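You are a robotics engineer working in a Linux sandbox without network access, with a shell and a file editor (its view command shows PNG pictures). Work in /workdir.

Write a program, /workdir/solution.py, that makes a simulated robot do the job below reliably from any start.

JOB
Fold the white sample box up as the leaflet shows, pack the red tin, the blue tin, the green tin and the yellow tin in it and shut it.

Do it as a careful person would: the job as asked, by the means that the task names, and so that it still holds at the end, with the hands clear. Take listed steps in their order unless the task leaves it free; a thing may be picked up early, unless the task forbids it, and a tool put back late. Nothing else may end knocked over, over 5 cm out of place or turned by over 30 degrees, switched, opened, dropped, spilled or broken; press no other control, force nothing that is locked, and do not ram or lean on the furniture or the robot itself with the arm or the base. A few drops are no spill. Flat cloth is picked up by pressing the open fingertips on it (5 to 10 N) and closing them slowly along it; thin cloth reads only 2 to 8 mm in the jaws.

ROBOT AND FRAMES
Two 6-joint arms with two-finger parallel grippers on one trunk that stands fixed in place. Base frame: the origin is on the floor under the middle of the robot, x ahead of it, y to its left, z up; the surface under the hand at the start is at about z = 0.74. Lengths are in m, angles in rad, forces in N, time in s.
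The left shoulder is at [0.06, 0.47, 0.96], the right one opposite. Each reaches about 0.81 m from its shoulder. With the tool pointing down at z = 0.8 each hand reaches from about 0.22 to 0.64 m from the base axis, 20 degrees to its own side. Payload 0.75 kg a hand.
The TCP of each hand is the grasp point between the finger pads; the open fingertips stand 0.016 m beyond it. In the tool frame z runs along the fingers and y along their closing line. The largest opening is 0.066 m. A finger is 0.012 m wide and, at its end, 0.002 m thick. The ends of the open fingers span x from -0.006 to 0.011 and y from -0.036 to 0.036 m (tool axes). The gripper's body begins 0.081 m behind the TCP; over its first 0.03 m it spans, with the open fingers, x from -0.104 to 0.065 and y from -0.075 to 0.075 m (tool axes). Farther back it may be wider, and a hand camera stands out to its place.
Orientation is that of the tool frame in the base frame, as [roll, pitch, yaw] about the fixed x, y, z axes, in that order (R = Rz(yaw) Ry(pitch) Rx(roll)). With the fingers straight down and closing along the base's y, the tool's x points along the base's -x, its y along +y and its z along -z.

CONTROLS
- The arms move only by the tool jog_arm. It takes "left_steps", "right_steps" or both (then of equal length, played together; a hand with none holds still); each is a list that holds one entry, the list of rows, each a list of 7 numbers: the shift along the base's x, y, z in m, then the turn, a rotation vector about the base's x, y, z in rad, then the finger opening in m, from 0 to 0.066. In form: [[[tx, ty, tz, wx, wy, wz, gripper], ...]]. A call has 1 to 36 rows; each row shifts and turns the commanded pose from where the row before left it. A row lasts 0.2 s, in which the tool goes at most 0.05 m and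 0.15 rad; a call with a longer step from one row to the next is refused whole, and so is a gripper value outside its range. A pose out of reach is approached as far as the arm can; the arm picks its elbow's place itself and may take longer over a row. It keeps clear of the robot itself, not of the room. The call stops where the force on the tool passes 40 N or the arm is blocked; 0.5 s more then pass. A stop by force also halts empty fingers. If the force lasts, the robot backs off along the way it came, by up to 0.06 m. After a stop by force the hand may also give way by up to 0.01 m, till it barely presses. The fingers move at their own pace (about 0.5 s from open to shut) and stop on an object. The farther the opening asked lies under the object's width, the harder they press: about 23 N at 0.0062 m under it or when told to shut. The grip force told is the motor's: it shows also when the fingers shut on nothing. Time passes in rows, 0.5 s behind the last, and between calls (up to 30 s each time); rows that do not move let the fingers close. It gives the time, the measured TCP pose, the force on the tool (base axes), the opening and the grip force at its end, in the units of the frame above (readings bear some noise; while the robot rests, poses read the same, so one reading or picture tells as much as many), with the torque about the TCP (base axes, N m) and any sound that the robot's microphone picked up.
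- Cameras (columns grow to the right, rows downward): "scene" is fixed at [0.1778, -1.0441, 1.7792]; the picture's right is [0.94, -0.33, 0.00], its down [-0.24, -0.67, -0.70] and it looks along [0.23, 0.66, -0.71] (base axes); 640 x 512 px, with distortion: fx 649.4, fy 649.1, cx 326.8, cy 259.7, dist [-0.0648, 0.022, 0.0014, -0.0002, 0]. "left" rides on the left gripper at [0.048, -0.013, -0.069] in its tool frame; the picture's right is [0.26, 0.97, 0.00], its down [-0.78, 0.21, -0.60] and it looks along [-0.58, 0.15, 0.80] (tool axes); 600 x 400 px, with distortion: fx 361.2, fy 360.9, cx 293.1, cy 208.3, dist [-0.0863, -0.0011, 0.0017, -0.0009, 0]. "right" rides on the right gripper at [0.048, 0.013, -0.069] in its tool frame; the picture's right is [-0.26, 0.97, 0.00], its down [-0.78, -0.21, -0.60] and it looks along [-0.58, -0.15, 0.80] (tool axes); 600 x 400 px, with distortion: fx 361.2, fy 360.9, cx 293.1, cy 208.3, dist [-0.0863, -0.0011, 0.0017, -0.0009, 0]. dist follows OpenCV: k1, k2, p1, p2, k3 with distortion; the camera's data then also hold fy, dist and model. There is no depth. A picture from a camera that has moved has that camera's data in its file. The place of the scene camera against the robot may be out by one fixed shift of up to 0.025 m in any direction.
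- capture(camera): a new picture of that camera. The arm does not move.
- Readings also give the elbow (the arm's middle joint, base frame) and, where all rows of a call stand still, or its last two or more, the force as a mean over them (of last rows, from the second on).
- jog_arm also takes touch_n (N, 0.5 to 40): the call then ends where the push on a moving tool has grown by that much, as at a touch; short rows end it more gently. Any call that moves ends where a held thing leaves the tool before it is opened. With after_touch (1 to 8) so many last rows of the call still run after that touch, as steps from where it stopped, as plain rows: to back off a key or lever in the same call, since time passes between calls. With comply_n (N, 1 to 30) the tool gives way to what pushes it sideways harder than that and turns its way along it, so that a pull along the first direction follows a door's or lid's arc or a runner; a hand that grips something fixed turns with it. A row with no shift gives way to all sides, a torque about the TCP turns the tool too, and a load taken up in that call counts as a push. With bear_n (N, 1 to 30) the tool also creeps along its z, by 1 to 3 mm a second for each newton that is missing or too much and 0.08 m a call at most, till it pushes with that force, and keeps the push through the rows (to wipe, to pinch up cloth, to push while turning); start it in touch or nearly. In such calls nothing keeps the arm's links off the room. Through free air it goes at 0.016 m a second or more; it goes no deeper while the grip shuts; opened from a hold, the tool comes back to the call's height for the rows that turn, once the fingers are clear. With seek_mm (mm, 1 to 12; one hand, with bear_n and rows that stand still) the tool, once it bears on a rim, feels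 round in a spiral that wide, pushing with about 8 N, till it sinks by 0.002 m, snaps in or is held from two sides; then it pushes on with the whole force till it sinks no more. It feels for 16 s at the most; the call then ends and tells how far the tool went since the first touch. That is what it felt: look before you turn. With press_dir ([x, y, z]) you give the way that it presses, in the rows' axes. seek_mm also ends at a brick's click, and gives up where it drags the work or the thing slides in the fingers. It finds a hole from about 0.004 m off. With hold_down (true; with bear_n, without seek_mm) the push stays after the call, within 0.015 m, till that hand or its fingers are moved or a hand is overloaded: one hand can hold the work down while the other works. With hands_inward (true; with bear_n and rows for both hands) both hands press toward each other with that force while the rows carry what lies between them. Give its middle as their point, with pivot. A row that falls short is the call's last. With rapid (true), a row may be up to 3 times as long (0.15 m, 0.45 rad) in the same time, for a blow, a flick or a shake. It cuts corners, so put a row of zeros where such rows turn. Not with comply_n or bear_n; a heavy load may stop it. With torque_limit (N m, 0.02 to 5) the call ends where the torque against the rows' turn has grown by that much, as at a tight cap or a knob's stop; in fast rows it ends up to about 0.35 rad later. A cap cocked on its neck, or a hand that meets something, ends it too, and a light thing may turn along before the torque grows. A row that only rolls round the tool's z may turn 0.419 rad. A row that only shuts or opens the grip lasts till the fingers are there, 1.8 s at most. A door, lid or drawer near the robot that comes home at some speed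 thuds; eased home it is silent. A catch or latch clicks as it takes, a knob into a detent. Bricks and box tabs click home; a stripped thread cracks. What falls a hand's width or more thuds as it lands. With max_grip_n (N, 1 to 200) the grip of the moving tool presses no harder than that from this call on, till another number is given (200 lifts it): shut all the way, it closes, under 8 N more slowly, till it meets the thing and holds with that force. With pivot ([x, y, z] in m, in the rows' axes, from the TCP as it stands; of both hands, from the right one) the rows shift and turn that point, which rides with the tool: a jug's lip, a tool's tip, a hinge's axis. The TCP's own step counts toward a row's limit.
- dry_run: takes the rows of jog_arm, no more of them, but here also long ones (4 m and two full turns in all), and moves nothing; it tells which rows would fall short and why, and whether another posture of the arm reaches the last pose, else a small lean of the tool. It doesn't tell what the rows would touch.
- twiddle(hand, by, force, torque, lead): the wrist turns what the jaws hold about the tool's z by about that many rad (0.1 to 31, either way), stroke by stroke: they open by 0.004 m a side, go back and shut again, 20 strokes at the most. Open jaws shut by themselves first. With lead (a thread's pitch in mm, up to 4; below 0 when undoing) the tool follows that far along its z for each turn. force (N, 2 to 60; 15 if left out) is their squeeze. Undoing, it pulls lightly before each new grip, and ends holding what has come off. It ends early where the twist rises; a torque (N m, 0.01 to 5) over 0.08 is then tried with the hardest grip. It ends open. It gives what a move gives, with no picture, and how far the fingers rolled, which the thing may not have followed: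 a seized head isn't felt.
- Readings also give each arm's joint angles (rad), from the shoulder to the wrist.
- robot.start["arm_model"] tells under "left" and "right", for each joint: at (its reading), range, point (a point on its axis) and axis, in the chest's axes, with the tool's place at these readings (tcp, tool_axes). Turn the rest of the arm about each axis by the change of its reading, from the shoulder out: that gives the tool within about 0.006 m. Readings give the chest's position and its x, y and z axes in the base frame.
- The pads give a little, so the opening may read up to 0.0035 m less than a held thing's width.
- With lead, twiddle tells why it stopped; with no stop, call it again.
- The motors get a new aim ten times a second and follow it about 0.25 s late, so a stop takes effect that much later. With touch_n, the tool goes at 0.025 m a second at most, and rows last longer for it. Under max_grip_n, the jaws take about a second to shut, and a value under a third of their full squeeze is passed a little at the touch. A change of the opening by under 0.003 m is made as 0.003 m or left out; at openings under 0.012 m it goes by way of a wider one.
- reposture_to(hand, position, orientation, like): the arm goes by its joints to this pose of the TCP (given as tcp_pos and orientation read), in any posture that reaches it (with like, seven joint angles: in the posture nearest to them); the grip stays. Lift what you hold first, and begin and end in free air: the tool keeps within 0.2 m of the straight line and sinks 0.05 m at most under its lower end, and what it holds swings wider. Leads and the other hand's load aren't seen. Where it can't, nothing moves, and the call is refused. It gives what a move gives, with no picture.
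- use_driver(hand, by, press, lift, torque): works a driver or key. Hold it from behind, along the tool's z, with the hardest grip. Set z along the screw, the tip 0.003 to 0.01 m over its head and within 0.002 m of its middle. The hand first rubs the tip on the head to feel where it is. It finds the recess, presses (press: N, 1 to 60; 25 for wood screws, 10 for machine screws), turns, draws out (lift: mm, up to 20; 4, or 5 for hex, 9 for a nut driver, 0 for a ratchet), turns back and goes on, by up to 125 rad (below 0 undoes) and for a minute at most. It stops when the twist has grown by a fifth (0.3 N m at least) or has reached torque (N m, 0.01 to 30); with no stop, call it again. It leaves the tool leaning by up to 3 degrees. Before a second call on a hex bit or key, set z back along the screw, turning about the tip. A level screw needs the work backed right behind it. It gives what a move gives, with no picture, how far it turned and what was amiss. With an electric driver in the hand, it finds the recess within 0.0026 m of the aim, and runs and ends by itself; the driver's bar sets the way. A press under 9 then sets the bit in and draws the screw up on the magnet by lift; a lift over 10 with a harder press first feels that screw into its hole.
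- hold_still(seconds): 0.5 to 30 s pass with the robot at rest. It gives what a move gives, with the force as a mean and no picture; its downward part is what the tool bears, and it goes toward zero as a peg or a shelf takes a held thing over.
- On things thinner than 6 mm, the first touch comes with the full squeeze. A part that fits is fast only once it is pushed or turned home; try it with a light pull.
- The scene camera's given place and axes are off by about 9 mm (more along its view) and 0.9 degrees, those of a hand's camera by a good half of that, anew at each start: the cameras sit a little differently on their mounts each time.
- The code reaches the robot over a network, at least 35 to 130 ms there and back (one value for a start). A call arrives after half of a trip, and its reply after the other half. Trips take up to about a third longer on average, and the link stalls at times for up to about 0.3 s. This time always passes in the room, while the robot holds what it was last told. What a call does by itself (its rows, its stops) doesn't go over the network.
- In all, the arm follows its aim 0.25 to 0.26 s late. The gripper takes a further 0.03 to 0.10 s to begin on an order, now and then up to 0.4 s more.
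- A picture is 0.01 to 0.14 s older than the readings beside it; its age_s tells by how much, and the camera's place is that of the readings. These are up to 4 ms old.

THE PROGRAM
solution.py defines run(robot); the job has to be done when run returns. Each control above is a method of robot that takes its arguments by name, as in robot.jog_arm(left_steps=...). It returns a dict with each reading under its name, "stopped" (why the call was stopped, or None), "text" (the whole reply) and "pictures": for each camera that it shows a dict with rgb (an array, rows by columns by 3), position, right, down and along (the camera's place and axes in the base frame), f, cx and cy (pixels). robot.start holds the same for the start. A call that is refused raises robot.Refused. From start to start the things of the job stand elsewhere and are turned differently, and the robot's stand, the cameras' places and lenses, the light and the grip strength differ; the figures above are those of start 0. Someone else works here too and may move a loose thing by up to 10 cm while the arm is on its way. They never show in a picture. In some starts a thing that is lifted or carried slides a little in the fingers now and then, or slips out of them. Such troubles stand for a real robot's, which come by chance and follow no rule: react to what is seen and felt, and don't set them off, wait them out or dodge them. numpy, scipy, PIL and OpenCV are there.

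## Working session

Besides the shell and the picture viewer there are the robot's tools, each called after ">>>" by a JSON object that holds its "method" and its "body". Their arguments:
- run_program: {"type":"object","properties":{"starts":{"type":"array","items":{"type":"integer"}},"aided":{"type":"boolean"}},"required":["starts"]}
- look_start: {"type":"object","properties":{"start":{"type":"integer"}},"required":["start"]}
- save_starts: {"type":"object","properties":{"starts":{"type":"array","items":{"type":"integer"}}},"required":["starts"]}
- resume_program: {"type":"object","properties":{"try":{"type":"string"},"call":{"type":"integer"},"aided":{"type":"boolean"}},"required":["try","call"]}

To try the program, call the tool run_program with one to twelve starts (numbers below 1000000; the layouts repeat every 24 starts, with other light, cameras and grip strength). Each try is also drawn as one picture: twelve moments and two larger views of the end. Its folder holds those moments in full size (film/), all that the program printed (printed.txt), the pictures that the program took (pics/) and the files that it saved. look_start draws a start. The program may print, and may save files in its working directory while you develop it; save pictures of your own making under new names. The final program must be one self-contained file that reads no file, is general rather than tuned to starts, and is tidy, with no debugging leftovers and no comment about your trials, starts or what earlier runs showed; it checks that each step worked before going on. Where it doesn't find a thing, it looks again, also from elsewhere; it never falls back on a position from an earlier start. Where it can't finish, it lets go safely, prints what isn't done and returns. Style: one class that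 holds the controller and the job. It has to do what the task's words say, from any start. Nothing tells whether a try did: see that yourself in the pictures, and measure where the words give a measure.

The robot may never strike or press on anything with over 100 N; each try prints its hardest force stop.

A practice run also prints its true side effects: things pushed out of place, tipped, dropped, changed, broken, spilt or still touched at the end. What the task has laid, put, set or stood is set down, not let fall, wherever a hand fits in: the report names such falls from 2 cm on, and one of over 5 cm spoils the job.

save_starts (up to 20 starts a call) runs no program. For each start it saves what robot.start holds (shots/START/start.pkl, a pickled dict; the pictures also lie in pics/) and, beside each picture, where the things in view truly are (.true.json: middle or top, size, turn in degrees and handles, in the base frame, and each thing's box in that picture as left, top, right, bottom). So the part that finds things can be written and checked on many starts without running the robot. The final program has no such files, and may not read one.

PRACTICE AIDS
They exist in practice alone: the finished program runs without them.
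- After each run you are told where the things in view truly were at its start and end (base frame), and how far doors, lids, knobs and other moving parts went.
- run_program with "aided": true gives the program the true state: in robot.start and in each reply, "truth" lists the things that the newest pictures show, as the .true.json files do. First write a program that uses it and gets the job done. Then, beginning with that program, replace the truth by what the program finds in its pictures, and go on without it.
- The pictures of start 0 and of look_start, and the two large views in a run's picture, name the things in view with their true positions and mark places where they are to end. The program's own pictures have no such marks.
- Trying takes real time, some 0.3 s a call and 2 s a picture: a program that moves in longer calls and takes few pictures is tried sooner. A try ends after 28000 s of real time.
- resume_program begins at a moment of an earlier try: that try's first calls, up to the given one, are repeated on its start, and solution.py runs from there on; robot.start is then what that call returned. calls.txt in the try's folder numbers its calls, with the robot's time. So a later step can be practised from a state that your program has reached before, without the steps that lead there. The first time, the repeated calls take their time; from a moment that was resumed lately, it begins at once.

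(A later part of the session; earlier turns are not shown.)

```bash
cd /workdir; cat dev/fold.py
```

```text
    # ------------------------------------------------------------------ handling the box

    @staticmethod
    def finger_at(point, axes, toward, opening=OPEN):
        """The pose that has one fingertip at a point and the other one toward a direction from it."""
        return point + axes[:, 1] * np.sign(axes[:, 1] @ toward) * opening / 2, axes, opening

    def corner_at(self, point, axes, toward, opening=OPEN):
        """The pose that has the lower corner of one fingertip at a point."""
        return self.finger_at(point + CORNER * axes[:, 0] * np.sign(axes[2, 0]), axes, toward, opening)

    @staticmethod
    def shifted(pose, shift):
        return pose[0] + shift, *pose[1:3], 0 * Z

    @staticmethod
    def dwell(pose, seconds):
        return [pose] * round(seconds / ROW)

    def work(self, hand, poses, step=0.006, **options):
        """Moves one hand while the other one, if it holds the box down, bears against its pushes."""
        holder = OTHER[hand]
        tracks = {hand: self.line(hand, poses, step)}
        if self.force[holder][2] == -HOLD:
            tracks[holder] = [(self.goal[holder], self.grip[holder], -HOLD * Z - force * [0.7, 0.7, 0])
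                              for _, _, force in tracks[hand]]
        self.drive(tracks, **options)

    def perform(self, hand, wishes, path, step=0.006, moving=None):
        """Goes to the start of path(axes) and along it, with the first wished axes that suit; returns them."""
        axes = self.choose(hand, wishes, path, moving)
        poses = path(axes)
        self.travel(hand, *poses[0][:3])
        self.work(hand, poses[1:], step)
        return axes

    def lift_off(self, hand, height=0.05):
        place, axes = self.tip(hand, self.goal[hand])
        self.move(hand, (place, axes, self.grip[hand], 0 * Z), (place + 0.006 * Z, axes), (place + height * Z, axes),
                  step=0.012)

    def back_off(self, first):
        """After a stop, lets go of the card and draws the hands back along their fingers, but for one that holds."""
        for hand in (first, OTHER[first]):
            place, axes = self.tip(hand)
            near = self.free_gap(hand, self.joints(hand), self.grip[hand], self.card_points()) < 0.02
            if near and not self.force[hand].any():
                opening = min(self.reading[hand + "_grip_width"] + 0.012 * (hand == first), OPEN)
                with contextlib.suppress(Stopped):
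                    self.move(hand, *self.dwell((place, axes, max(opening, 0), 0 * Z), 0.6),
                              (place - 0.04 * axes[:, 2] + 0.01 * Z, axes))

    def dragging(self, places, axes):
        """Poses that come down on the card with the shut fingers, drag it through some places and rise again."""
        pulls = 3.5 * self.unit(np.gradient(places, axis=0))
        first, last = (places[0], axes, 0, -7 * Z), (places[-1], axes, 0, -7 * Z)
        return [self.shifted(first, 0.06 * Z), self.shifted(first, 0.006 * Z), self.shifted(first, 0),
                *self.dwell(first, 0.6), *((place, axes, 0, pull - 7 * Z) for place, pull in zip(places, pulls)),
                *self.dwell(last, 0.6), self.shifted(last, 0), self.shifted(last, 0.06 * Z)]

    def reaching(self, hand, place, tilt):
        """Tool axes that lean away from a hand's shoulder toward a place, the best first."""
        x, y, _ = place - SHOULDER[hand]
        return self.around(np.degrees(np.arctan2(y, x) - self.box_yaw()), tilt, (30, 20))

    def slide_blank(self):
        """Drags the blank under the fingertips, by both its ends, to its working place."""
        middle, yaw = self.at(0, 0, 2), self.box_yaw()
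        shift = np.r_[self.bench - middle[:2], 0]
        shares = np.linspace(0, 1, int((np.linalg.norm(shift) + 0.25 * abs(yaw)) / 0.005) + 4)
        corners = [self.on("inner", (x, -166, -1.5)) for x in (-85, 85)]
        flat = all(z < TABLE + 0.009 and y > self.bench[1] - 0.2 for _, y, z in corners)
        tracks = {}
        self.park("left")
        for hand, y in (("right", -142 if flat else -20), ("left", 260)):
            places = [middle + shift * [share, min(1.5 * share, 1), 0]
                      + self.turn(-Z * yaw * share) @ (self.at(0, y, 2) - middle) for share in shares]
            path = functools.partial(self.dragging, np.array(places))
            poses = path(self.choose(hand, self.reaching(hand, np.mean(places, axis=0), 25), path))
            self.travel(hand, *poses[0][:3])
            tracks[hand] = self.line(hand, poses[1:], 0.01)
        self.drive(tracks)

    def slide_tray(self):
        """Draws the box by its locked front wall to its working place."""
        place, back = self.at(0, -78, 24), self.turn(-Z * self.box_yaw())
        end = np.r_[self.bench, self.box_place[2]] + back @ (place - self.box_place)

        def path(axes):
            return [(place + 0.04 * Z, axes, 0.035), (place, axes, 0.035), *self.dwell((place, axes, 0.006), 1),
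                    *self.dwell((end, back @ axes, 0.006), 0.6), *self.dwell((end, back @ axes, 0.035), 1),
                    (end + 0.04 * Z, back @ axes, 0.035)]

        self.park("left")
        self.perform("right", self.around(0, 10, (0, 10)), path)

    def in_place(self, allowed):
        return np.abs(self.box_place[:2] - self.bench).max() < allowed and abs(self.box_yaw()) < 7 * allowed

    def place_box(self, hand, allowed=0.014):
        """Looks at the box, and slides it to its working place, square to the robot, if it is not there."""
        for more in (0, 0, 0.003, 0.006, 0.01, 0.015):
            self.park(OTHER[hand])
            self.look(hand)
            if self.in_place(allowed + more):
                return
            try:
                self.slide_tray() if self.front_rolled() else self.slide_blank()
                self.box_place, self.box_axes = np.r_[self.bench, TABLE + CARD / 2], np.eye(3)
            except Stopped:
                self.back_off("right")
        raise Unfinished("the box could not be slid to where both hands reach it")

    def holds(self, hand, x, y):
        miss = np.abs(self.tip(hand)[0] - self.at(x, y, 5))
        return self.force[hand].any() and np.all(miss < [0.015, 0.015, 0.008]) and abs(self.box_yaw()) < 0.18

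    def hold(self, hand, x, y):
        """Holds the box's floor down with the shut fingers."""
        if self.holds(hand, x, y):
            return
        if self.force[OTHER[hand]].any():
            self.clear()
        self.park(OTHER[hand])
        if self.force[hand].any():
            self.lift_off(hand, 0.07)
        self.place_box(hand)
        self.park(OTHER[hand])
        place = self.at(x, y, 2)
        self.perform(hand, self.around(-80 * SIDE[hand], 40),
                     lambda axes: [(place + height * Z, axes, 0) for height in (0.06, 0.006, 0.002, 0)], 0.01)
        self.press(hand, -HOLD * Z)

    def pull_cloth(self, hand, place):
        """Pinches the cloth beside the blank and pulls it away, the harder the longer it sticks."""
        def path(axes):
            pinch = [(place, axes, opening, -5 * Z) for opening in np.linspace(OPEN, 0, 8)]
            return [self.shifted(pinch[0], 0.07 * (X + Z)), self.shifted(pinch[0], 0.05 * Z),
                    self.shifted(pinch[0], 0.008 * Z), *self.dwell(pinch[0], 0.6), *pinch, *self.dwell(pinch[-1], 1),
                    self.shifted(pinch[-1], 0.006 * Z)]

        axes = self.perform(hand, self.around(-20 * SIDE[hand], 45, (20, 15)), path, 0.008)
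        for number, pull in enumerate(np.linspace(4, 16, 14)):
            x = self.tip(hand)[0][0]
            if x < place[0] + 0.06:
                aim = np.array([x + 0.01, place[1] + 0.008 * (-1) ** number, TABLE + 0.012])
                self.work(hand, self.dwell((aim, axes, 0, pull * (X + 0.25 * Z)), 0.6))
        here = self.tip(hand)[0]
        self.work(hand, [*self.dwell((here, axes, OPEN, 0 * Z), 1), (here + 0.07 * Z, axes)])

    def free_blank(self):
        """Pulls a cloth that lies on the blank's far edge, or under it, back to its own side of the table."""
        for _ in range(7):
            self.park("right")
            self.look("left")
            views = []
            for y, azimuth in ((150, -10), (50, -35), (-40, -50)):
                self.point_camera("left", self.at(130, y, 0), azimuth, 25, 0.3)
                views.append(self.snap("left"))
            cloth, apart = self.find_cloth(views)
            bare = cloth[apart > 0.016]
            if np.sum(apart < 0.012) < 3 or not len(bare):
                return
            nearest = np.argsort(np.linalg.norm(bare - cloth[apart.argmin()], axis=1))[:20]
            x, y, _ = self.in_box(bare[nearest].mean(0))
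            hand = "left" if y > -10 else "right"
            try:
                self.hold(OTHER[hand], -50, np.clip(y, -50, 50))
                self.look(hand)
                self.pull_cloth(hand, self.at(x, y, 2))
            except Stopped:
                self.back_off(hand)
            self.clear()

    def achieve(self, what, hand, spot, panels, plan, *arguments, tries=6, effort=1.0):
        """With the box held down at a spot, looks at it and does to some panels what plan() names, till that is None.

        A move that has to be repeated is made with more force, and one that was stopped with less.
        """
        self.effort, last = {hand: effort, OTHER[hand]: 1.0}, None
        for attempt in range(tries + 1):
            try:
                self.hold(OTHER[hand], *spot)
                self.look(hand, panels)
                action = plan()
                if action is None:
                    return
                if attempt < tries and self.holds(OTHER[hand], *spot):
                    self.effort[hand] *= 1.12 if action == last else 1
                    self.touched, last = panels, action
                    action(hand, *arguments)
            except Stopped:
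                last = None
                self.back_off(hand)
        raise Unfinished(what)

    # ------------------------------------------------------------------ sides and ears

    def side_wishes(self, hand, sign, tilt=30):
        lean = self.turn(self.box_axes[:, 1] * np.radians(6 * sign))
        return [lean @ axes for axes in self.around(-90 * SIDE[hand], tilt, (0, 10))]

    def pry_side(self, hand, name, sign):
        """Eases a flat side's edge off the table with a fingertip, then takes it lower and lifts it slowly."""
        inward = -sign * self.box_axes[:, 0]
        self.effort[hand] = min(self.effort[hand], 1.15)

        def pose(axes, depth, angle, push=0, lift=0):
            point = self.on(name, (sign * (130.8 - depth), -48, -1.5), angle)
            return *self.corner_at(point, axes, inward), self.panel_axes(name, angle) @ [-sign * push, 0, lift]

        def stages(axes, first, last, count):
            return [pose(axes, *stage) for stage in np.linspace(first, last, count)]

        def path(axes):
            first, last = pose(axes, -6, 0), pose(axes, 0, 35)
            take = [*self.dwell(first, 0.6), *self.dwell(pose(axes, -5, 0, 0, -4), 0.6),
                    *self.dwell(pose(axes, 1, 0, 11, -3), 1.2)]
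            return [self.shifted(first, 0.02 * Z), *take, *self.dwell(pose(axes, 1, 7, 10, 3.5), 1.2),
                    *stages(axes, (1, 6, 8, 1), (-5, 5, 0, 0), 8), *take, *self.dwell(pose(axes, 1, 8, 11, 4), 0.8),
                    *stages(axes, (1, 16, 11, 5.5), (1, 46, 11, 8), 60), *self.dwell(pose(axes, 1, 46, 11, 8), 2),
                    last, self.shifted(last, 0.008 * Z - 0.025 * inward)]

        self.perform(hand, self.side_wishes(hand, sign, 40), path, 0.003)
        self.expect({name: 22})

    def sweep_side(self, hand, name, sign):
        """Sweeps a side that is off the table past upright with the inside of a finger."""
        inward, now = -sign * self.box_axes[:, 0], self.angle(name)

        def pose(axes, angle, push=0):
            point = self.on(name, (sign * 130.8, -45, -1.5), angle) - 0.012 * Z
            if angle > 90:
                point = self.on(name, (sign * 118.8, -45, -1.5), angle)
            point[2] = max(point[2], TABLE + 0.001)
            return *self.finger_at(point, axes, inward), push * self.face(name, max(angle, 60))

        def path(axes):
            first = pose(axes, now)
            return [self.shifted(first, 0.03 * Z - 0.009 * inward),
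                    *self.dwell(self.shifted(first, -0.009 * inward), 0.6), first,
                    *(pose(axes, angle, 5) for angle in np.linspace(now, 125, 10)), *self.dwell(pose(axes, 125, 5), 1),
                    pose(axes, 90), pose(axes, 50), self.shifted(pose(axes, 50), 0.035 * Z)]

        self.perform(hand, self.side_wishes(hand, sign), path, 0.005)
        self.expect({name: 65})

    def crease_side(self, hand, name, sign):
        """Presses a side nearly flat onto the floor, so that it springs back to upright."""
        inward, now = -sign * self.box_axes[:, 0], self.angle(name)

        def pose(axes, angle, push=0, off=0):
            point = self.on(name, (sign * 121, -45, -1.5), angle) - off * inward
            return *self.corner_at(point, axes, inward, 0.02 + off), push * self.face(name, angle)

        def path(axes):
            first, last = pose(axes, now, 0, 0.012), pose(axes, 85, 0, 0.008)
            return [self.shifted(first, 0.03 * Z), first, pose(axes, max(now, 90), 2),
                    pose(axes, 120, 4), *(pose(axes, *stage) for stage in np.linspace((135, 5), (160, 12), 25)),
                    *self.dwell(pose(axes, 160, 12), 5), pose(axes, 135), pose(axes, 100), pose(axes, 85), last,
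                    self.shifted(last, 0.03 * Z)]

        ears = name.replace("side", "front ear"), name.replace("side", "back ear")
        self.touched += ears
        self.perform(hand, self.side_wishes(hand, sign), path, 0.005)
        self.expect({name: 90} | dict.fromkeys(ears, -40))

    def lift_side(self, which):
        name = "side " + which
        self.achieve(f"the {which} side does not come off the table", "right", (0, -35), (name,),
                     lambda: self.pry_side if self.angle(name) < 11 else None, name, -SIDE[which],
                     tries=8, effort=1.0 if which == "left" else 0.75)

    def fold_side(self, which):
        name = "side " + which

        def plan():
            return self.sweep_side if self.angle(name) < 50 else self.crease_side if self.angle(name) < 84 else None

        self.achieve(f"the {which} side is not upright", "right", (0, -3), (name,), plan, name, -SIDE[which])

    def turn_ear(self, hand, name, side):
        """Pinches an ear from above and turns it well past square."""
        x, y = np.sign(self.outlines[self.names.index(name)].mean(0))
        first = max(self.angle(name), -10)

        def pose(axes, ear, wall, opening=0.001):
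            return (self.on(name, (x * 119, y * 105, 0), {name: ear, side: wall}),
                    axes @ self.turn(-Z * np.radians(x * y * max(ear, -10))), opening)
< truncated lines 291-326 >
...r_at(self.on("inner", (0, depth - 163, -1.5), angles), axes, inward),
                    self.panel_axes("inner", angles) @ [0, push, lift])

        def path(axes):
            first, last = pose(axes, -6, 0), pose(axes, 1, 70)
            return [self.shifted(first, 0.03 * Z), *self.dwell(first, 0.6), pose(axes, -4, 0, 0, -3),
                    *self.dwell(pose(axes, 1, 0, 10, -4), 1.2), *self.dwell(pose(axes, 1, 8, 10, 4), 0.8),
                    *(pose(axes, 1, angle, 10, 5) for angle in (20, 35, 50)),
                    *self.dwell(pose(axes, 1, 70, 10, 5), 2.4), last, self.shifted(last, -0.025 * inward)]

        lean = self.turn(self.box_axes[:, 0] * np.radians(8))
        self.perform(hand, [lean @ axes for axes in self.around(0, 5, (0, 10))], path, 0.003)
        self.expect(self.front_at((2, 20, 8)))

    def raise_front(self, hand):
        """Gets a fingertip under the lifted edge and pushes the front wall up."""
        inward = self.box_axes[:, 1]
        under = self.on("inner", (0, -149.5, -1.5)) * [1, 1, 0] + (TABLE + 0.003) * Z

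        def pose(axes, angles, push=2.5):
            angles = self.front_at(angles)
            return (*self.finger_at(self.on("inner", (0, -147.5, -1.5), angles), axes, inward, 0.036),
                    push * self.face("inner", angles))

        def path(axes):
            first, last = self.finger_at(under, axes, inward, 0.036), pose(axes, (45, 15, 6), 0)
            return [self.shifted(first, 0.04 * Z - 0.02 * inward),
                    *self.dwell(self.shifted(first, -0.02 * inward), 0.6), first,
                    *(pose(axes, angles) for angles in ((20, 25, 10), (45, 30, 12), (70, 30, 12))),
                    *self.dwell(pose(axes, (88, 32, 12)), 3), pose(axes, (70, 20, 8), 0), last,
                    self.shifted(last, 0.05 * Z)]

        self.perform(hand, [self.box_axes @ self.pointing(90, 40, 90)], path, 0.005)
        self.expect(self.front_at((50, 26, 4)))

    def roll_front(self, hand):
        """Rolls the inner wall over the ears with one finger while the other one backs the front wall."""
        across, inward, _ = self.box_axes.T
        front, *roll = [self.angle(name) for name in FRONT]

        def between(axes, near, far):
            closing = self.unit(far - near)
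            return ((near + far) / 2, self.tool_axes(np.cross(closing, across), closing * (axes[:, 1] @ inward)),
                    np.linalg.norm(far - near))

        def behind(axes, angles, off=0):
            far = self.on("inner", (0, -152.5, -1.5 - off), self.front_at(angles))
            return between(axes, far - 0.04 * self.unit(inward + Z), far)

        def gaping(axes, angle, off):
            near = self.on("front", (0, -104, -1.5 - off), angle)
            return between(axes, near, near + 0.06 * self.unit(inward + 0.84 * Z))

        def astride(axes, angles, height, off):
            total, angles = sum(angles), self.front_at(angles)
            push = self.unit(self.face("inner", angles) * [1, total < 180, 1])
            return (*between(axes, self.on("front", (0, -81.5 - height, -1.5 - off), angles),
                             self.on("inner", (0, -152.5, -1.5), angles)),
                    push * np.interp(total, [140, 180, 220, 260], [3, 5, 4, 0]))

        def approach(axes):
            if sum(roll) > 65:
                first = gaping(axes, min(front, 50), 8)
                return [self.shifted(first, -0.04 * first[1][:, 2]), first, gaping(axes, 70, 2), gaping(axes, 86, 1)]
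            first = behind(axes, (front, *roll), 14)
            return [self.shifted(first, 0.03 * Z), first, behind(axes, (max(front, 55), 28, 5)),
                    behind(axes, (max(front, 72), 32, 6))]

        def path(axes):
            return [*approach(axes),
                    *(astride(axes, angles, height, off) for *angles, height, off in (
                        (85, 42, 8, 30, 4), (86, 60, 10, 26, 3), (86, 78, 12, 22, 2), (86, 95, 14, 20, 2),
                        (87, 97, 28, 18, 1), (88, 96, 42, 17, 1)) if sum(angles[1:]) > min(sum(roll) - 20, 100)),
                    *(self.over_front(axes, *stage) for stage in (
                        (15, 26, 4), (5.5, 26, 3), (5.5, 26, 3), (5.5, 26, 0), (6, 21, -1), (6, 21, -1),
                        (7, 17, -2), (7, 17, -2), (7, 13, -2), (7, 10, 0)))]

        return self.perform(hand, self.around(0, 0, (0, 0)), path, 0.004, "front")

    def over_front(self, axes, height, opening, push):
        """The pose with the fingers straight down on both sides of the front wall, the outer one against it."""
        return (self.at(0, opening / 2 - 83.5, height), self.tool_axes(self.box_axes @ [0, -0.04, -1], axes[:, 1]),
                opening / 1000, -push * Z)

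    def rocking(self, axes, height, force):
        """Poses that pinch the front wall and rock along it, so that the card can slip between the fingers."""
        place, axes = self.over_front(axes, height, 10, 0)[:2]
        return [(place, self.turn(angle * self.box_axes[:, 1]) @ axes, 0, force)
                for angle in (0, 0, 0, 0.12, 0.12, -0.12, -0.12, 0, 0)]

    def squeeze_front(self, hand, axes):
        """Squeezes the rolled wall together, with a new grip lower down while it sticks; returns whether it is."""
        self.work(hand, self.dwell(self.rocking(axes, 7, 0 * Z)[0], 2.4))
        for pull in (2, 4, 6, 8, None):
            width = 1000 * self.reading[hand + "_grip_width"]
            if width < 9.5 or pull is None:
                return width < 9.5
            self.work(hand, [*self.dwell(self.over_front(axes, 4, width + 5, 3), 1.2),
                             *self.dwell(self.rocking(axes, 5, Z)[0], 1),
                             *2 * self.rocking(axes, 5, pull * (0.5 * Z - self.box_axes[:, 1]))])

    def lock_front(self, hand):
        """Squeezes the rolled wall together, then pushes it down with a light grip until its tabs click."""
        if not self.front_rolled():
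            axes = self.roll_front(hand)
        else:
            axes = self.perform(hand, self.around(0, 0, (0, 0)), lambda axes: [
                self.shifted(self.over_front(axes, height, 50, 0), -0.006 * self.box_axes[:, 1]) for height in (60, 7)])
        self.expect(LOCKED if self.squeeze_front(hand, axes) else self.front_at((51, 55, 55)))
        try:
            self.move(hand, self.rocking(axes, 7, -4 * Z)[0], rest=2, max_grip_n=5)
            for push in (8, 11, 14):
                if self.clicks < 2:
                    self.move(hand, *self.rocking(axes, 3, -push * Z))
        finally:
            self.move(hand, *self.dwell(self.over_front(axes, 7, 15, 0), 0.8), self.over_front(axes, 16, 15, 0),
                      max_grip_n=200)
        self.move(hand, *self.dwell((*self.over_front(axes, 16, 10, 0)[:2], 0.03), 0.6))
        self.lift_off(hand)

    def fold_front(self):
        def plan():
            if self.clicks > 1 and self.front_rolled():
                return None
            if self.angle("front") > 30:
                return self.lock_front
            return self.pry_front if self.on("inner", (0, -163, -1.5))[2] < TABLE + 0.009 else self.raise_front

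        self.clicks = 0
        self.achieve("the front wall is not locked", "right", (0, 50), FRONT, plan, tries=9)
        self.expect(LOCKED)

    # ------------------------------------------------------------------ back wall, wings and flap

    @staticmethod
    def lid_at(back, lid, flap=None):
        return {"back": back, "lid": lid} | ({} if flap is None else {"flap": flap})

    def pry_lid(self, hand):
        """Lifts the flat lid by a fingertip on the edge of its flap."""
        def pose(axes, depth, angle, push=0.0, lift=0):
            angles = self.lid_at(0, angle, 0)
            lean = self.turn(self.box_axes[:, 0] * np.radians(-np.interp(angle, [0, 12, 55, 85], [13, 30, 22, 5])))
            return (*self.finger_at(self.on("flap", (0, 300.5 - depth, -1.5), angles), lean @ axes, -Y),
                    self.panel_axes("lid", angles) @ [0, -push, lift])

        def lift(axes):
            return [self.shifted(pose(axes, -6, 0), 0.03 * Z), *self.dwell(pose(axes, -6, 0), 0.6),
                    pose(axes, -4, 0, 0, -3), *self.dwell(pose(axes, 1, 0, 7, -4), 1), pose(axes, 1, 2, 7, 1),
                    pose(axes, 1, 6, 5, 1)]

        axes = self.perform(hand, self.around(0, 0, (0, 10)), lift, 0.003)
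        self.work(hand, [*(pose(axes, 2, angle, 2, 1) for angle in (12, 25, 45, 65)),
                         *self.dwell(pose(axes, 2, 85, 2, 1), 3.6), pose(axes, 0, 85), pose(axes, -25, 80)], 0.008)
        self.expect(self.lid_at(0, 40))

    def pull_lid(self, hand):
        """Pinches the lid from its end and pulls the back wall off the table by it."""
        now = self.angle("back"), self.angle("lid")
        raised = now[0], max(now[1], 40 - now[0])

        def pose(axes, back, lid, opening=0.0, pull=0, y=262):
            lid_axes = self.panel_axes("lid", self.lid_at(back, max(lid, 40 - back)))
            return (self.on("lid", (0, y, 0), self.lid_at(back, lid)), lid_axes @ self.panel_axes("lid").T @ axes,
                    opening, pull * lid_axes[:, 1])

        def path(axes):
            return [pose(axes, *now, OPEN, 0, 320), pose(axes, *now, OPEN), pose(axes, *raised, OPEN),
                    *self.dwell(pose(axes, *raised), 0.8), *self.dwell(pose(axes, 5, 85), 3.6 * (now[1] < 28)),
                    pose(axes, 5, 50, 0, 4), pose(axes, 25, 48, 0, 5), pose(axes, 45, 40, 0, 5),
                    *self.dwell(pose(axes, 65, 30, 0, 6), 3.6), pose(axes, 55, 25), pose(axes, 35, 27),
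                    *self.dwell(pose(axes, 35, 27, 0.05), 0.8), pose(axes, 35, 27, 0.05, 0, 320)]

        self.perform(hand, [self.tool_axes(-self.panel_axes("lid")[:, 1], self.face("lid"))], path, 0.008, "back")
        self.expect(self.lid_at(30, 33))

    def push_back(self, hand):
        """Slides the shut fingers down behind the lid and pushes the back wall upright."""
        now = self.angle("back")
        axes = self.box_axes @ self.pointing(-90, 38, 180)

        def pose(name, y, back, lid, off=5, push=0):
            angles = self.lid_at(back, lid)
            return self.on(name, (0, y, -off), angles), axes, 0, push * self.face(name, angles)

        self.travel(hand, *pose("lid", 325, now, self.angle("lid"), 40)[:3])
        self.work(hand, [pose("lid", 255, now, self.angle("lid"), 15), pose("lid", 220, now, 80 - now),
                         pose("lid", 140, now, 80 - now, 8), pose("back", 120, now, 0, 12),
                         pose("back", 114, now + 10, 0, 7, 3), pose("back", 112, 70, 0, 5, 4),
                         *self.dwell(pose("back", 110, 90, 0, 5, 6), 4.6), pose("back", 112, 70, 0),
                         (self.at(0, 170, 50), axes), (self.at(0, 260, 90), axes)], 0.008)
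        self.expect(self.lid_at(45, 25))

    def fold_back(self):
        def plan():
            back, slope = self.angle("back"), self.angle("back") + self.angle("lid")
            if slope < 20:
                return self.pry_lid
            return self.pull_lid if back < 18 or slope < 50 else self.push_back if back < 38 else None

        self.achieve("the back wall is not folded up", "left", (0, 12), ("back", "lid", "flap"), plan, tries=8)

    def twist(self, hand, name, point, bent, rest, lean=0):
        """Pinches a wing or the flap from the lid's end and turns it to the angles bent, then back to those of rest."""
        start = {panel: max(self.angle(panel), -10) for panel in bent}

        def pose(axes, angles, opening=0.001):
            share = (angles[name] - start[name]) / (bent[name] - start[name])
            turn = self.panel_axes(name, angles) @ self.turn(Z * np.radians(lean) * share) @ self.panel_axes(name).T
            return self.on(name, point, angles), turn @ axes, opening

        def turning(axes, first, last, count):
            return [pose(axes, {panel: first[panel] + (last[panel] - first[panel]) * k / count for panel in first})
                    for k in range(1, count + 1)]

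        def path(axes):
            first, last = pose(axes, start, 0.05), pose(axes, rest, 0.03)
            return [self.shifted(first, -0.035 * axes[:, 2]), *self.dwell(first, 0.4),
                    *self.dwell(pose(axes, start), 0.8), *turning(axes, start, bent, 9),
                    *self.dwell(pose(axes, bent), 3), *turning(axes, bent, rest, 4), *self.dwell(last, 0.8),
                    self.shifted(last, -0.045 * last[1][:, 2])]

        self.perform(hand, [self.tool_axes(-self.panel_axes(name)[:, 1], self.face(name))], path, 0.008, "back")
        self.expect(rest)

    def clip_wing(self, hand, name, sign):
        """Squeezes a half-folded wing flat onto the lid, so that it springs back to square."""
        now, upright = self.angle(name), {"lid": 82 - self.angle("back")}

        def pose(axes, wing, inset, off=0, lid=upright):
            angles = lid | {name: wing}
            near = self.on("lid", (sign * (87.2 - inset), 240, -1.5 - off), angles)
            far = self.on(name, (sign * 109, 240, -1.5 - off), angles)
            down, closing = -self.panel_axes("lid", angles)[:, 1], self.unit(far - near)
            inward = sign * np.cross(down, closing)
            tool = self.tool_axes(down + 0.29 * inward, closing * axes[1, 1])
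            return ((near + far) / 2 - CORNER * tool[:, 0] * np.sign(tool[:, 0] @ inward), tool,
                    np.linalg.norm(far - near))

        def path(axes):
            first, flat = pose(axes, now, 8, 12, {}), pose(axes, 175, 22)[:2]
            away = self.shifted(first, -0.03 * first[1][:, 2])
            return [away, first, pose(axes, now, 8, 0, {}), pose(axes, now, 8),
                    *(pose(axes, wing, np.interp(wing, [now, 150], [8, 22])) for wing in np.linspace(now, 165, 9)[1:]),
                    *self.dwell((*flat, 0), 4), *self.dwell((*flat, 0.02), 0.6),
                    *(pose(axes, wing, 18, 6) for wing in (140, 115, 90)), away]

        self.perform(hand, self.around(0, 0, (0, 0)), path, 0.006, "back")
        self.expect({name: 95, "lid": 32})

    def twist_wing(self, hand, name, sign):
        self.twist(hand, name, (sign * 108, 244, 0), {name: 130}, {name: 74}, -20 * sign)

    def fold_wing(self, which):
        name = "wing " + which

        def plan():
            return self.twist_wing if self.angle(name) < 55 else self.clip_wing if self.angle(name) < 88 else None

        self.achieve(f"the lid's {which} wing is not folded", "left", (0, 12), ("back", "lid", name), plan,
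                     name, -SIDE[which])

    def twist_flap(self, hand):
        self.twist(hand, "flap", (-58, 284, 0), self.lid_at(17, 0, 123), self.lid_at(32, 22, 66))

    def fold_flap(self):
        self.achieve("the lid's flap is not folded", "left", (0, 12), ("back", "lid", "flap"),
                     lambda: self.twist_flap if self.angle("flap") < 45 else None)
```

```bash
cd /workdir; cat dev/pack.py
```

```text
    # ------------------------------------------------------------------ the tins

    def sight_tins(self, view):
        """For each colour, how round the patch is that looks most like that tin, and where it lies."""
        hue, saturation, value = cv2.split(cv2.cvtColor(cv2.GaussianBlur(view["rgb"], (0, 0), 1), cv2.COLOR_RGB2HSV))
        lens = np.array([[view["f"], 0, view["cx"]], [0, view["fy"], view["cy"]], [0, 0, 1]])
        eye, axes = view["pose"]
        seen = dict.fromkeys(TINS, (0.0, None))
        for colour, (middle, reach, vivid, _) in TINS.items():
            mask = (np.abs((2.0 * hue - middle + 180) % 360 - 180) < reach) & (saturation > 255 * vivid) & (value > 45)
            mask = cv2.morphologyEx(np.uint8(mask), cv2.MORPH_OPEN, np.ones((5, 5)))
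            for outline in cv2.findContours(mask, cv2.RETR_LIST, cv2.CHAIN_APPROX_NONE)[0]:
                flat = cv2.undistortPoints(np.float32(outline), lens, np.array(view["dist"], float))[:, 0]
                rays = np.c_[flat, np.ones(len(flat))] @ axes.T
                rim = np.float32(eye[:2] + rays[:, :2] * (TIN_LID - eye[2]) / np.minimum(rays[:, 2:], -0.01)) * 1000
                centre, radius = cv2.minEnclosingCircle(rim)
                fill = cv2.contourArea(rim) / (np.pi * max(radius, 22) ** 2)
                if radius < 32 and fill > seen[colour][0]:
                    seen[colour] = fill, np.array(centre) / 1000
        self.tins |= {colour: place for colour, (fill, place) in seen.items() if fill > ROUND}
        return seen

    def find_tin(self, colour):
        """Looks for a tin where it was last seen, then over the rest of the table and at what shows in part."""
        places = [self.tins[colour]] if colour in self.tins else []
        for place in places + [(0.4, -0.24), (0.56, -0.24), (0.3, -0.26), (0.47, -0.14), (0.32, -0.1), (0.4, 0.0),
                               (0.55, -0.05), (0.35, -0.36), (0.52, -0.36)]:
            for _ in range(2):
                bearing = np.degrees(np.arctan2(*(place - SHOULDER["right"][:2])[::-1]))
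                self.point_camera("right", np.array([*place, TIN_LID]), bearing, 10, 0.27)
                fill, place = self.sight_tins(self.snap("right"))[colour]
                if fill > ROUND:
                    return
                if fill < IN_PART or np.linalg.norm(place - SHOULDER["right"][:2]) > 0.66:
                    break
        raise Unfinished(f"the {colour} tin was not found")

    def pick_tin(self, colour, goal):
        """Grips a tin after a last look from close by; returns the tool axes for setting it down, or None."""
        place = np.array([*self.tins[colour], TIN_GRIP])

        def squared(axes):
            return self.turn(Z * (self.box_yaw() + np.pi / 2 - np.arctan2(axes[1, 2], axes[0, 2]))) @ axes

        def path(axes):
            return [(self.viewpoint("right", place, axes, 0.155), axes, OPEN), (place, axes, OPEN),
                    (goal + 0.05 * Z, squared(axes), OPEN), (goal, squared(axes), OPEN)]

        near_box = np.all(np.abs(self.in_box(place)[:2]) < 135)
        wishes = self.around(90, 15, (0, 10)) if near_box else self.reaching("right", place, 20)
        axes = self.choose("right", wishes, path)
        self.travel("right", *path(axes)[0])
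        fill, seen = self.sight_tins(self.snap("right"))[colour]
        if fill < IN_PART or np.linalg.norm(seen - place[:2]) > 0.015:
            return None
        place[:2] = self.tins[colour]
        self.move("right", (place + 0.03 * Z, axes), *self.dwell((place, axes), 0.6),
                  *self.dwell((place, axes, 0.036), 1), step=0.008)
        if self.has_tin():
            return squared(axes)
        self.move("right", *self.dwell((place, axes, OPEN), 0.8), (place + 0.05 * Z, axes), step=0.01)
        return None

    def has_tin(self):
        return self.grip["right"] < 0.04 and 0.042 < self.reading["right_grip_width"] < 0.051

    def put_tin(self, colour, axes):
        """Carries the held tin low over the front wall and sets it down on the floor of the box."""
        x, y = TINS[colour][3]
        place, held = self.tip("right", self.goal["right"])
        self.carrying = True
        self.move("right", (place + 0.024 * Z, held), step=0.008)
        self.watch()
        if self.in_place(0.035):
            self.move("right", (place * [1, 1, 0] + CARRY * Z, held),
                      (self.at(x, y - 10, 0) * [1, 1, 0] + CARRY * Z, axes), (self.at(x, y, 32), axes), step=0.012)
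            place, held = self.at(x, y, 6), axes
        self.move("right", *self.dwell((place, held), 0.6))
        self.tins[colour] = place[:2]
        self.let_tin_go()

    def let_tin_go(self):
        self.carrying = False
        place, axes = self.tip("right", self.goal["right"])
        self.move("right", *self.dwell((place, axes, 0.057, 0 * Z), 1), (place + 0.06 * Z, axes), step=0.01)

    def set_tin_down(self):
        """Lowers a tin that is held until it rests on something, and lets it go there."""
        if self.carrying and self.has_tin():
            place, axes = self.tip("right")
            with contextlib.suppress(Stopped):
                self.move("right", (place * [1, 1, 0] + (TABLE + 0.006) * Z, axes))
            self.let_tin_go()

    def pack_tin(self, colour):
        x, y = TINS[colour][3]
        for _ in range(7):
            try:
                self.find_tin(colour)
                self.watch()
                if not self.in_place(0.03):
                    self.place_box("right")
                    continue
                if np.linalg.norm(self.tins[colour] - self.at(x, y, 0)[:2]) < 0.009:
                    return
                axes = self.pick_tin(colour, self.at(x, y, 6))
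                if axes is not None:
                    self.put_tin(colour, axes)
            except Stopped:
                self.tins[colour] = self.tip("right")[0][:2]
                self.set_tin_down() if self.carrying and self.has_tin() else self.let_tin_go()
        raise Unfinished(f"the {colour} tin is not in its place in the box")

    # ------------------------------------------------------------------ shutting the lid

    def on_lid(self, axes, back, lid, height=60, off=0, push=0, down=0):
        """The pose with one fingertip on the lid, so far from its hinge, and the other one behind the back wall."""
        tilt = min(194 - back - lid, np.interp(back + lid, [80, 125], [50, 62]))
        point = self.on("lid", (0, 120.5 + height, -1.5 - off), self.lid_at(back, lid))
        return (*self.finger_at(point, self.turn(self.box_axes[:, 0] * np.radians(-tilt)) @ axes, Y),
                self.box_axes @ [0, -push, -down])

    def brace_front(self):
        """Puts the shut fingers against the front wall, so that the box cannot slide away."""
        self.perform("right", self.around(90, 35, (0, 10)),
                     lambda axes: [(self.at(0, y, z), axes, 0) for y, z in ((-102, 60), (-102, 24), (-87, 24))], 0.008)

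    def lower_lid(self):
        """Brings the lid down until its flap is just over the front wall; returns the hand's axes for on_lid."""
        back, lid = self.angle("back"), self.angle("lid")

        def path(axes):
            stages = [(back, 100 - back, 55), (back, 120 - back, 55), (60, 68, 55, 0, 2), (75, 62, 56, 0, 2),
                      (88, 60, 58, 0, 2), (90, 68, 60, 0, 2), (90, 77, 60, 0, 1)]
            return [self.on_lid(axes, back, lid, 130, 35), self.on_lid(axes, back, max(lid, 85 - back), 120),
                    *(self.on_lid(axes, *stage) for stage in stages if stage[0] + stage[1] > min(back + lid, 160))]

        axes = self.perform("left", self.around(0, 0, (0, 10)), path, 0.006, "back")
        self.expect(self.lid_at(90, 75))
        return axes

    def tuck_flap(self, lid_axes):
        """Shoves the flap's edge in over the front wall, and lets the pressed lid slip it inside."""
        axes, inward = self.tip("right", self.goal["right"])[1], self.box_axes[:, 1]

        def poses(*stages):
            return [(self.at(0, y, z), axes, 0, push * inward) for y, z, push in stages]

        self.move("right", *poses((-100, 26, 0), (-100, 51, 0), (-85, 51, 0), (-76, 51, 2), (-69, 50, 3)),
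                  step=0.004, rest=2)
        self.move("left", self.on_lid(lid_axes, 90, 80, 60, 0, 2, 3), self.on_lid(lid_axes, 90, 83, 60, 0, 2, 5),
                  rest=3)
        self.move("right", *poses((-72, 49, 0), (-76, 49, 0), (-84, 50, 0)), step=0.002)
        self.move("right", *poses((-98, 50, 0), (-98, 26, 0), (-87, 24, 0)))
        self.expect(self.lid_at(90, 85, 93))

    def press_lid(self, axes):
        self.move("left", self.on_lid(axes, 90, 87, 60, 0, 4, 4),
                  *self.dwell(self.on_lid(axes, 90, 90, 60, 0, 4, 10), 6))
        shut = self.on_lid(axes, 90, 90)
        self.move("left", shut, self.shifted(shut, 0.012 * Z + 0.004 * Y), self.shifted(shut, 0.05 * Z + 0.004 * Y))
        self.expect(self.lid_at(87, 93, 86))

    def shut_lid(self):
        for attempt in range(4):
            try:
                self.park("right")
                self.look("left")
                if self.angle("back") + self.angle("lid") > 176 and self.angle("back") > 80:
                    return
                if attempt < 3:
                    if not self.in_place(0.02):
                        self.place_box("left")
                    self.touched = ("back", "lid")
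                    self.brace_front()
                    axes = self.lower_lid()
                    self.tuck_flap(axes)
                    self.press_lid(axes)
                    self.move("right", (self.at(0, -105, 26),), (self.at(0, -115, 70),), step=0.01)
            except Stopped:
                self.back_off("right")
        raise Unfinished("the lid is not shut")

    # ------------------------------------------------------------------ the job

    def steps(self):
        yield self.get_ready
        yield self.lay_out
        yield self.bring_blank
        for step, which in itertools.product((self.lift_side, self.fold_side), ("right", "left")):
            yield functools.partial(step, which)
        for end in ("back", "front"):
            for which in ("right", "left"):
                yield functools.partial(self.fold_ear, end, which)
        yield self.fold_front
        self.bench = np.array(BENCH)
        yield self.fold_back
        for which in ("right", "left"):
            yield functools.partial(self.fold_wing, which)
        yield self.fold_flap
        yield self.clear
        for colour in TINS:
            yield functools.partial(self.pack_tin, colour)
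        yield self.shut_lid
        yield self.clear

    def let_go(self):
        """Sets down what is held, and takes both hands clear as far as they can be."""
        for move in (self.set_tin_down, functools.partial(self.back_off, "right"), self.clear):
            with contextlib.suppress(Unfinished, self.robot.Refused):
                move()

    def do(self, step):
        """Does a step; if it fails, once more from the beginning with the hands clear."""
        try:
            step()
        except (Unfinished, self.robot.Refused):
            self.let_go()
            step()

    def do_job(self):
        try:
            for step in self.steps():
                self.do(step)
            print("The box is folded, packed and shut.")
        except (Unfinished, self.robot.Refused) as trouble:
            self.let_go()
            print(f"The box is not packed and shut: {trouble}.")
```

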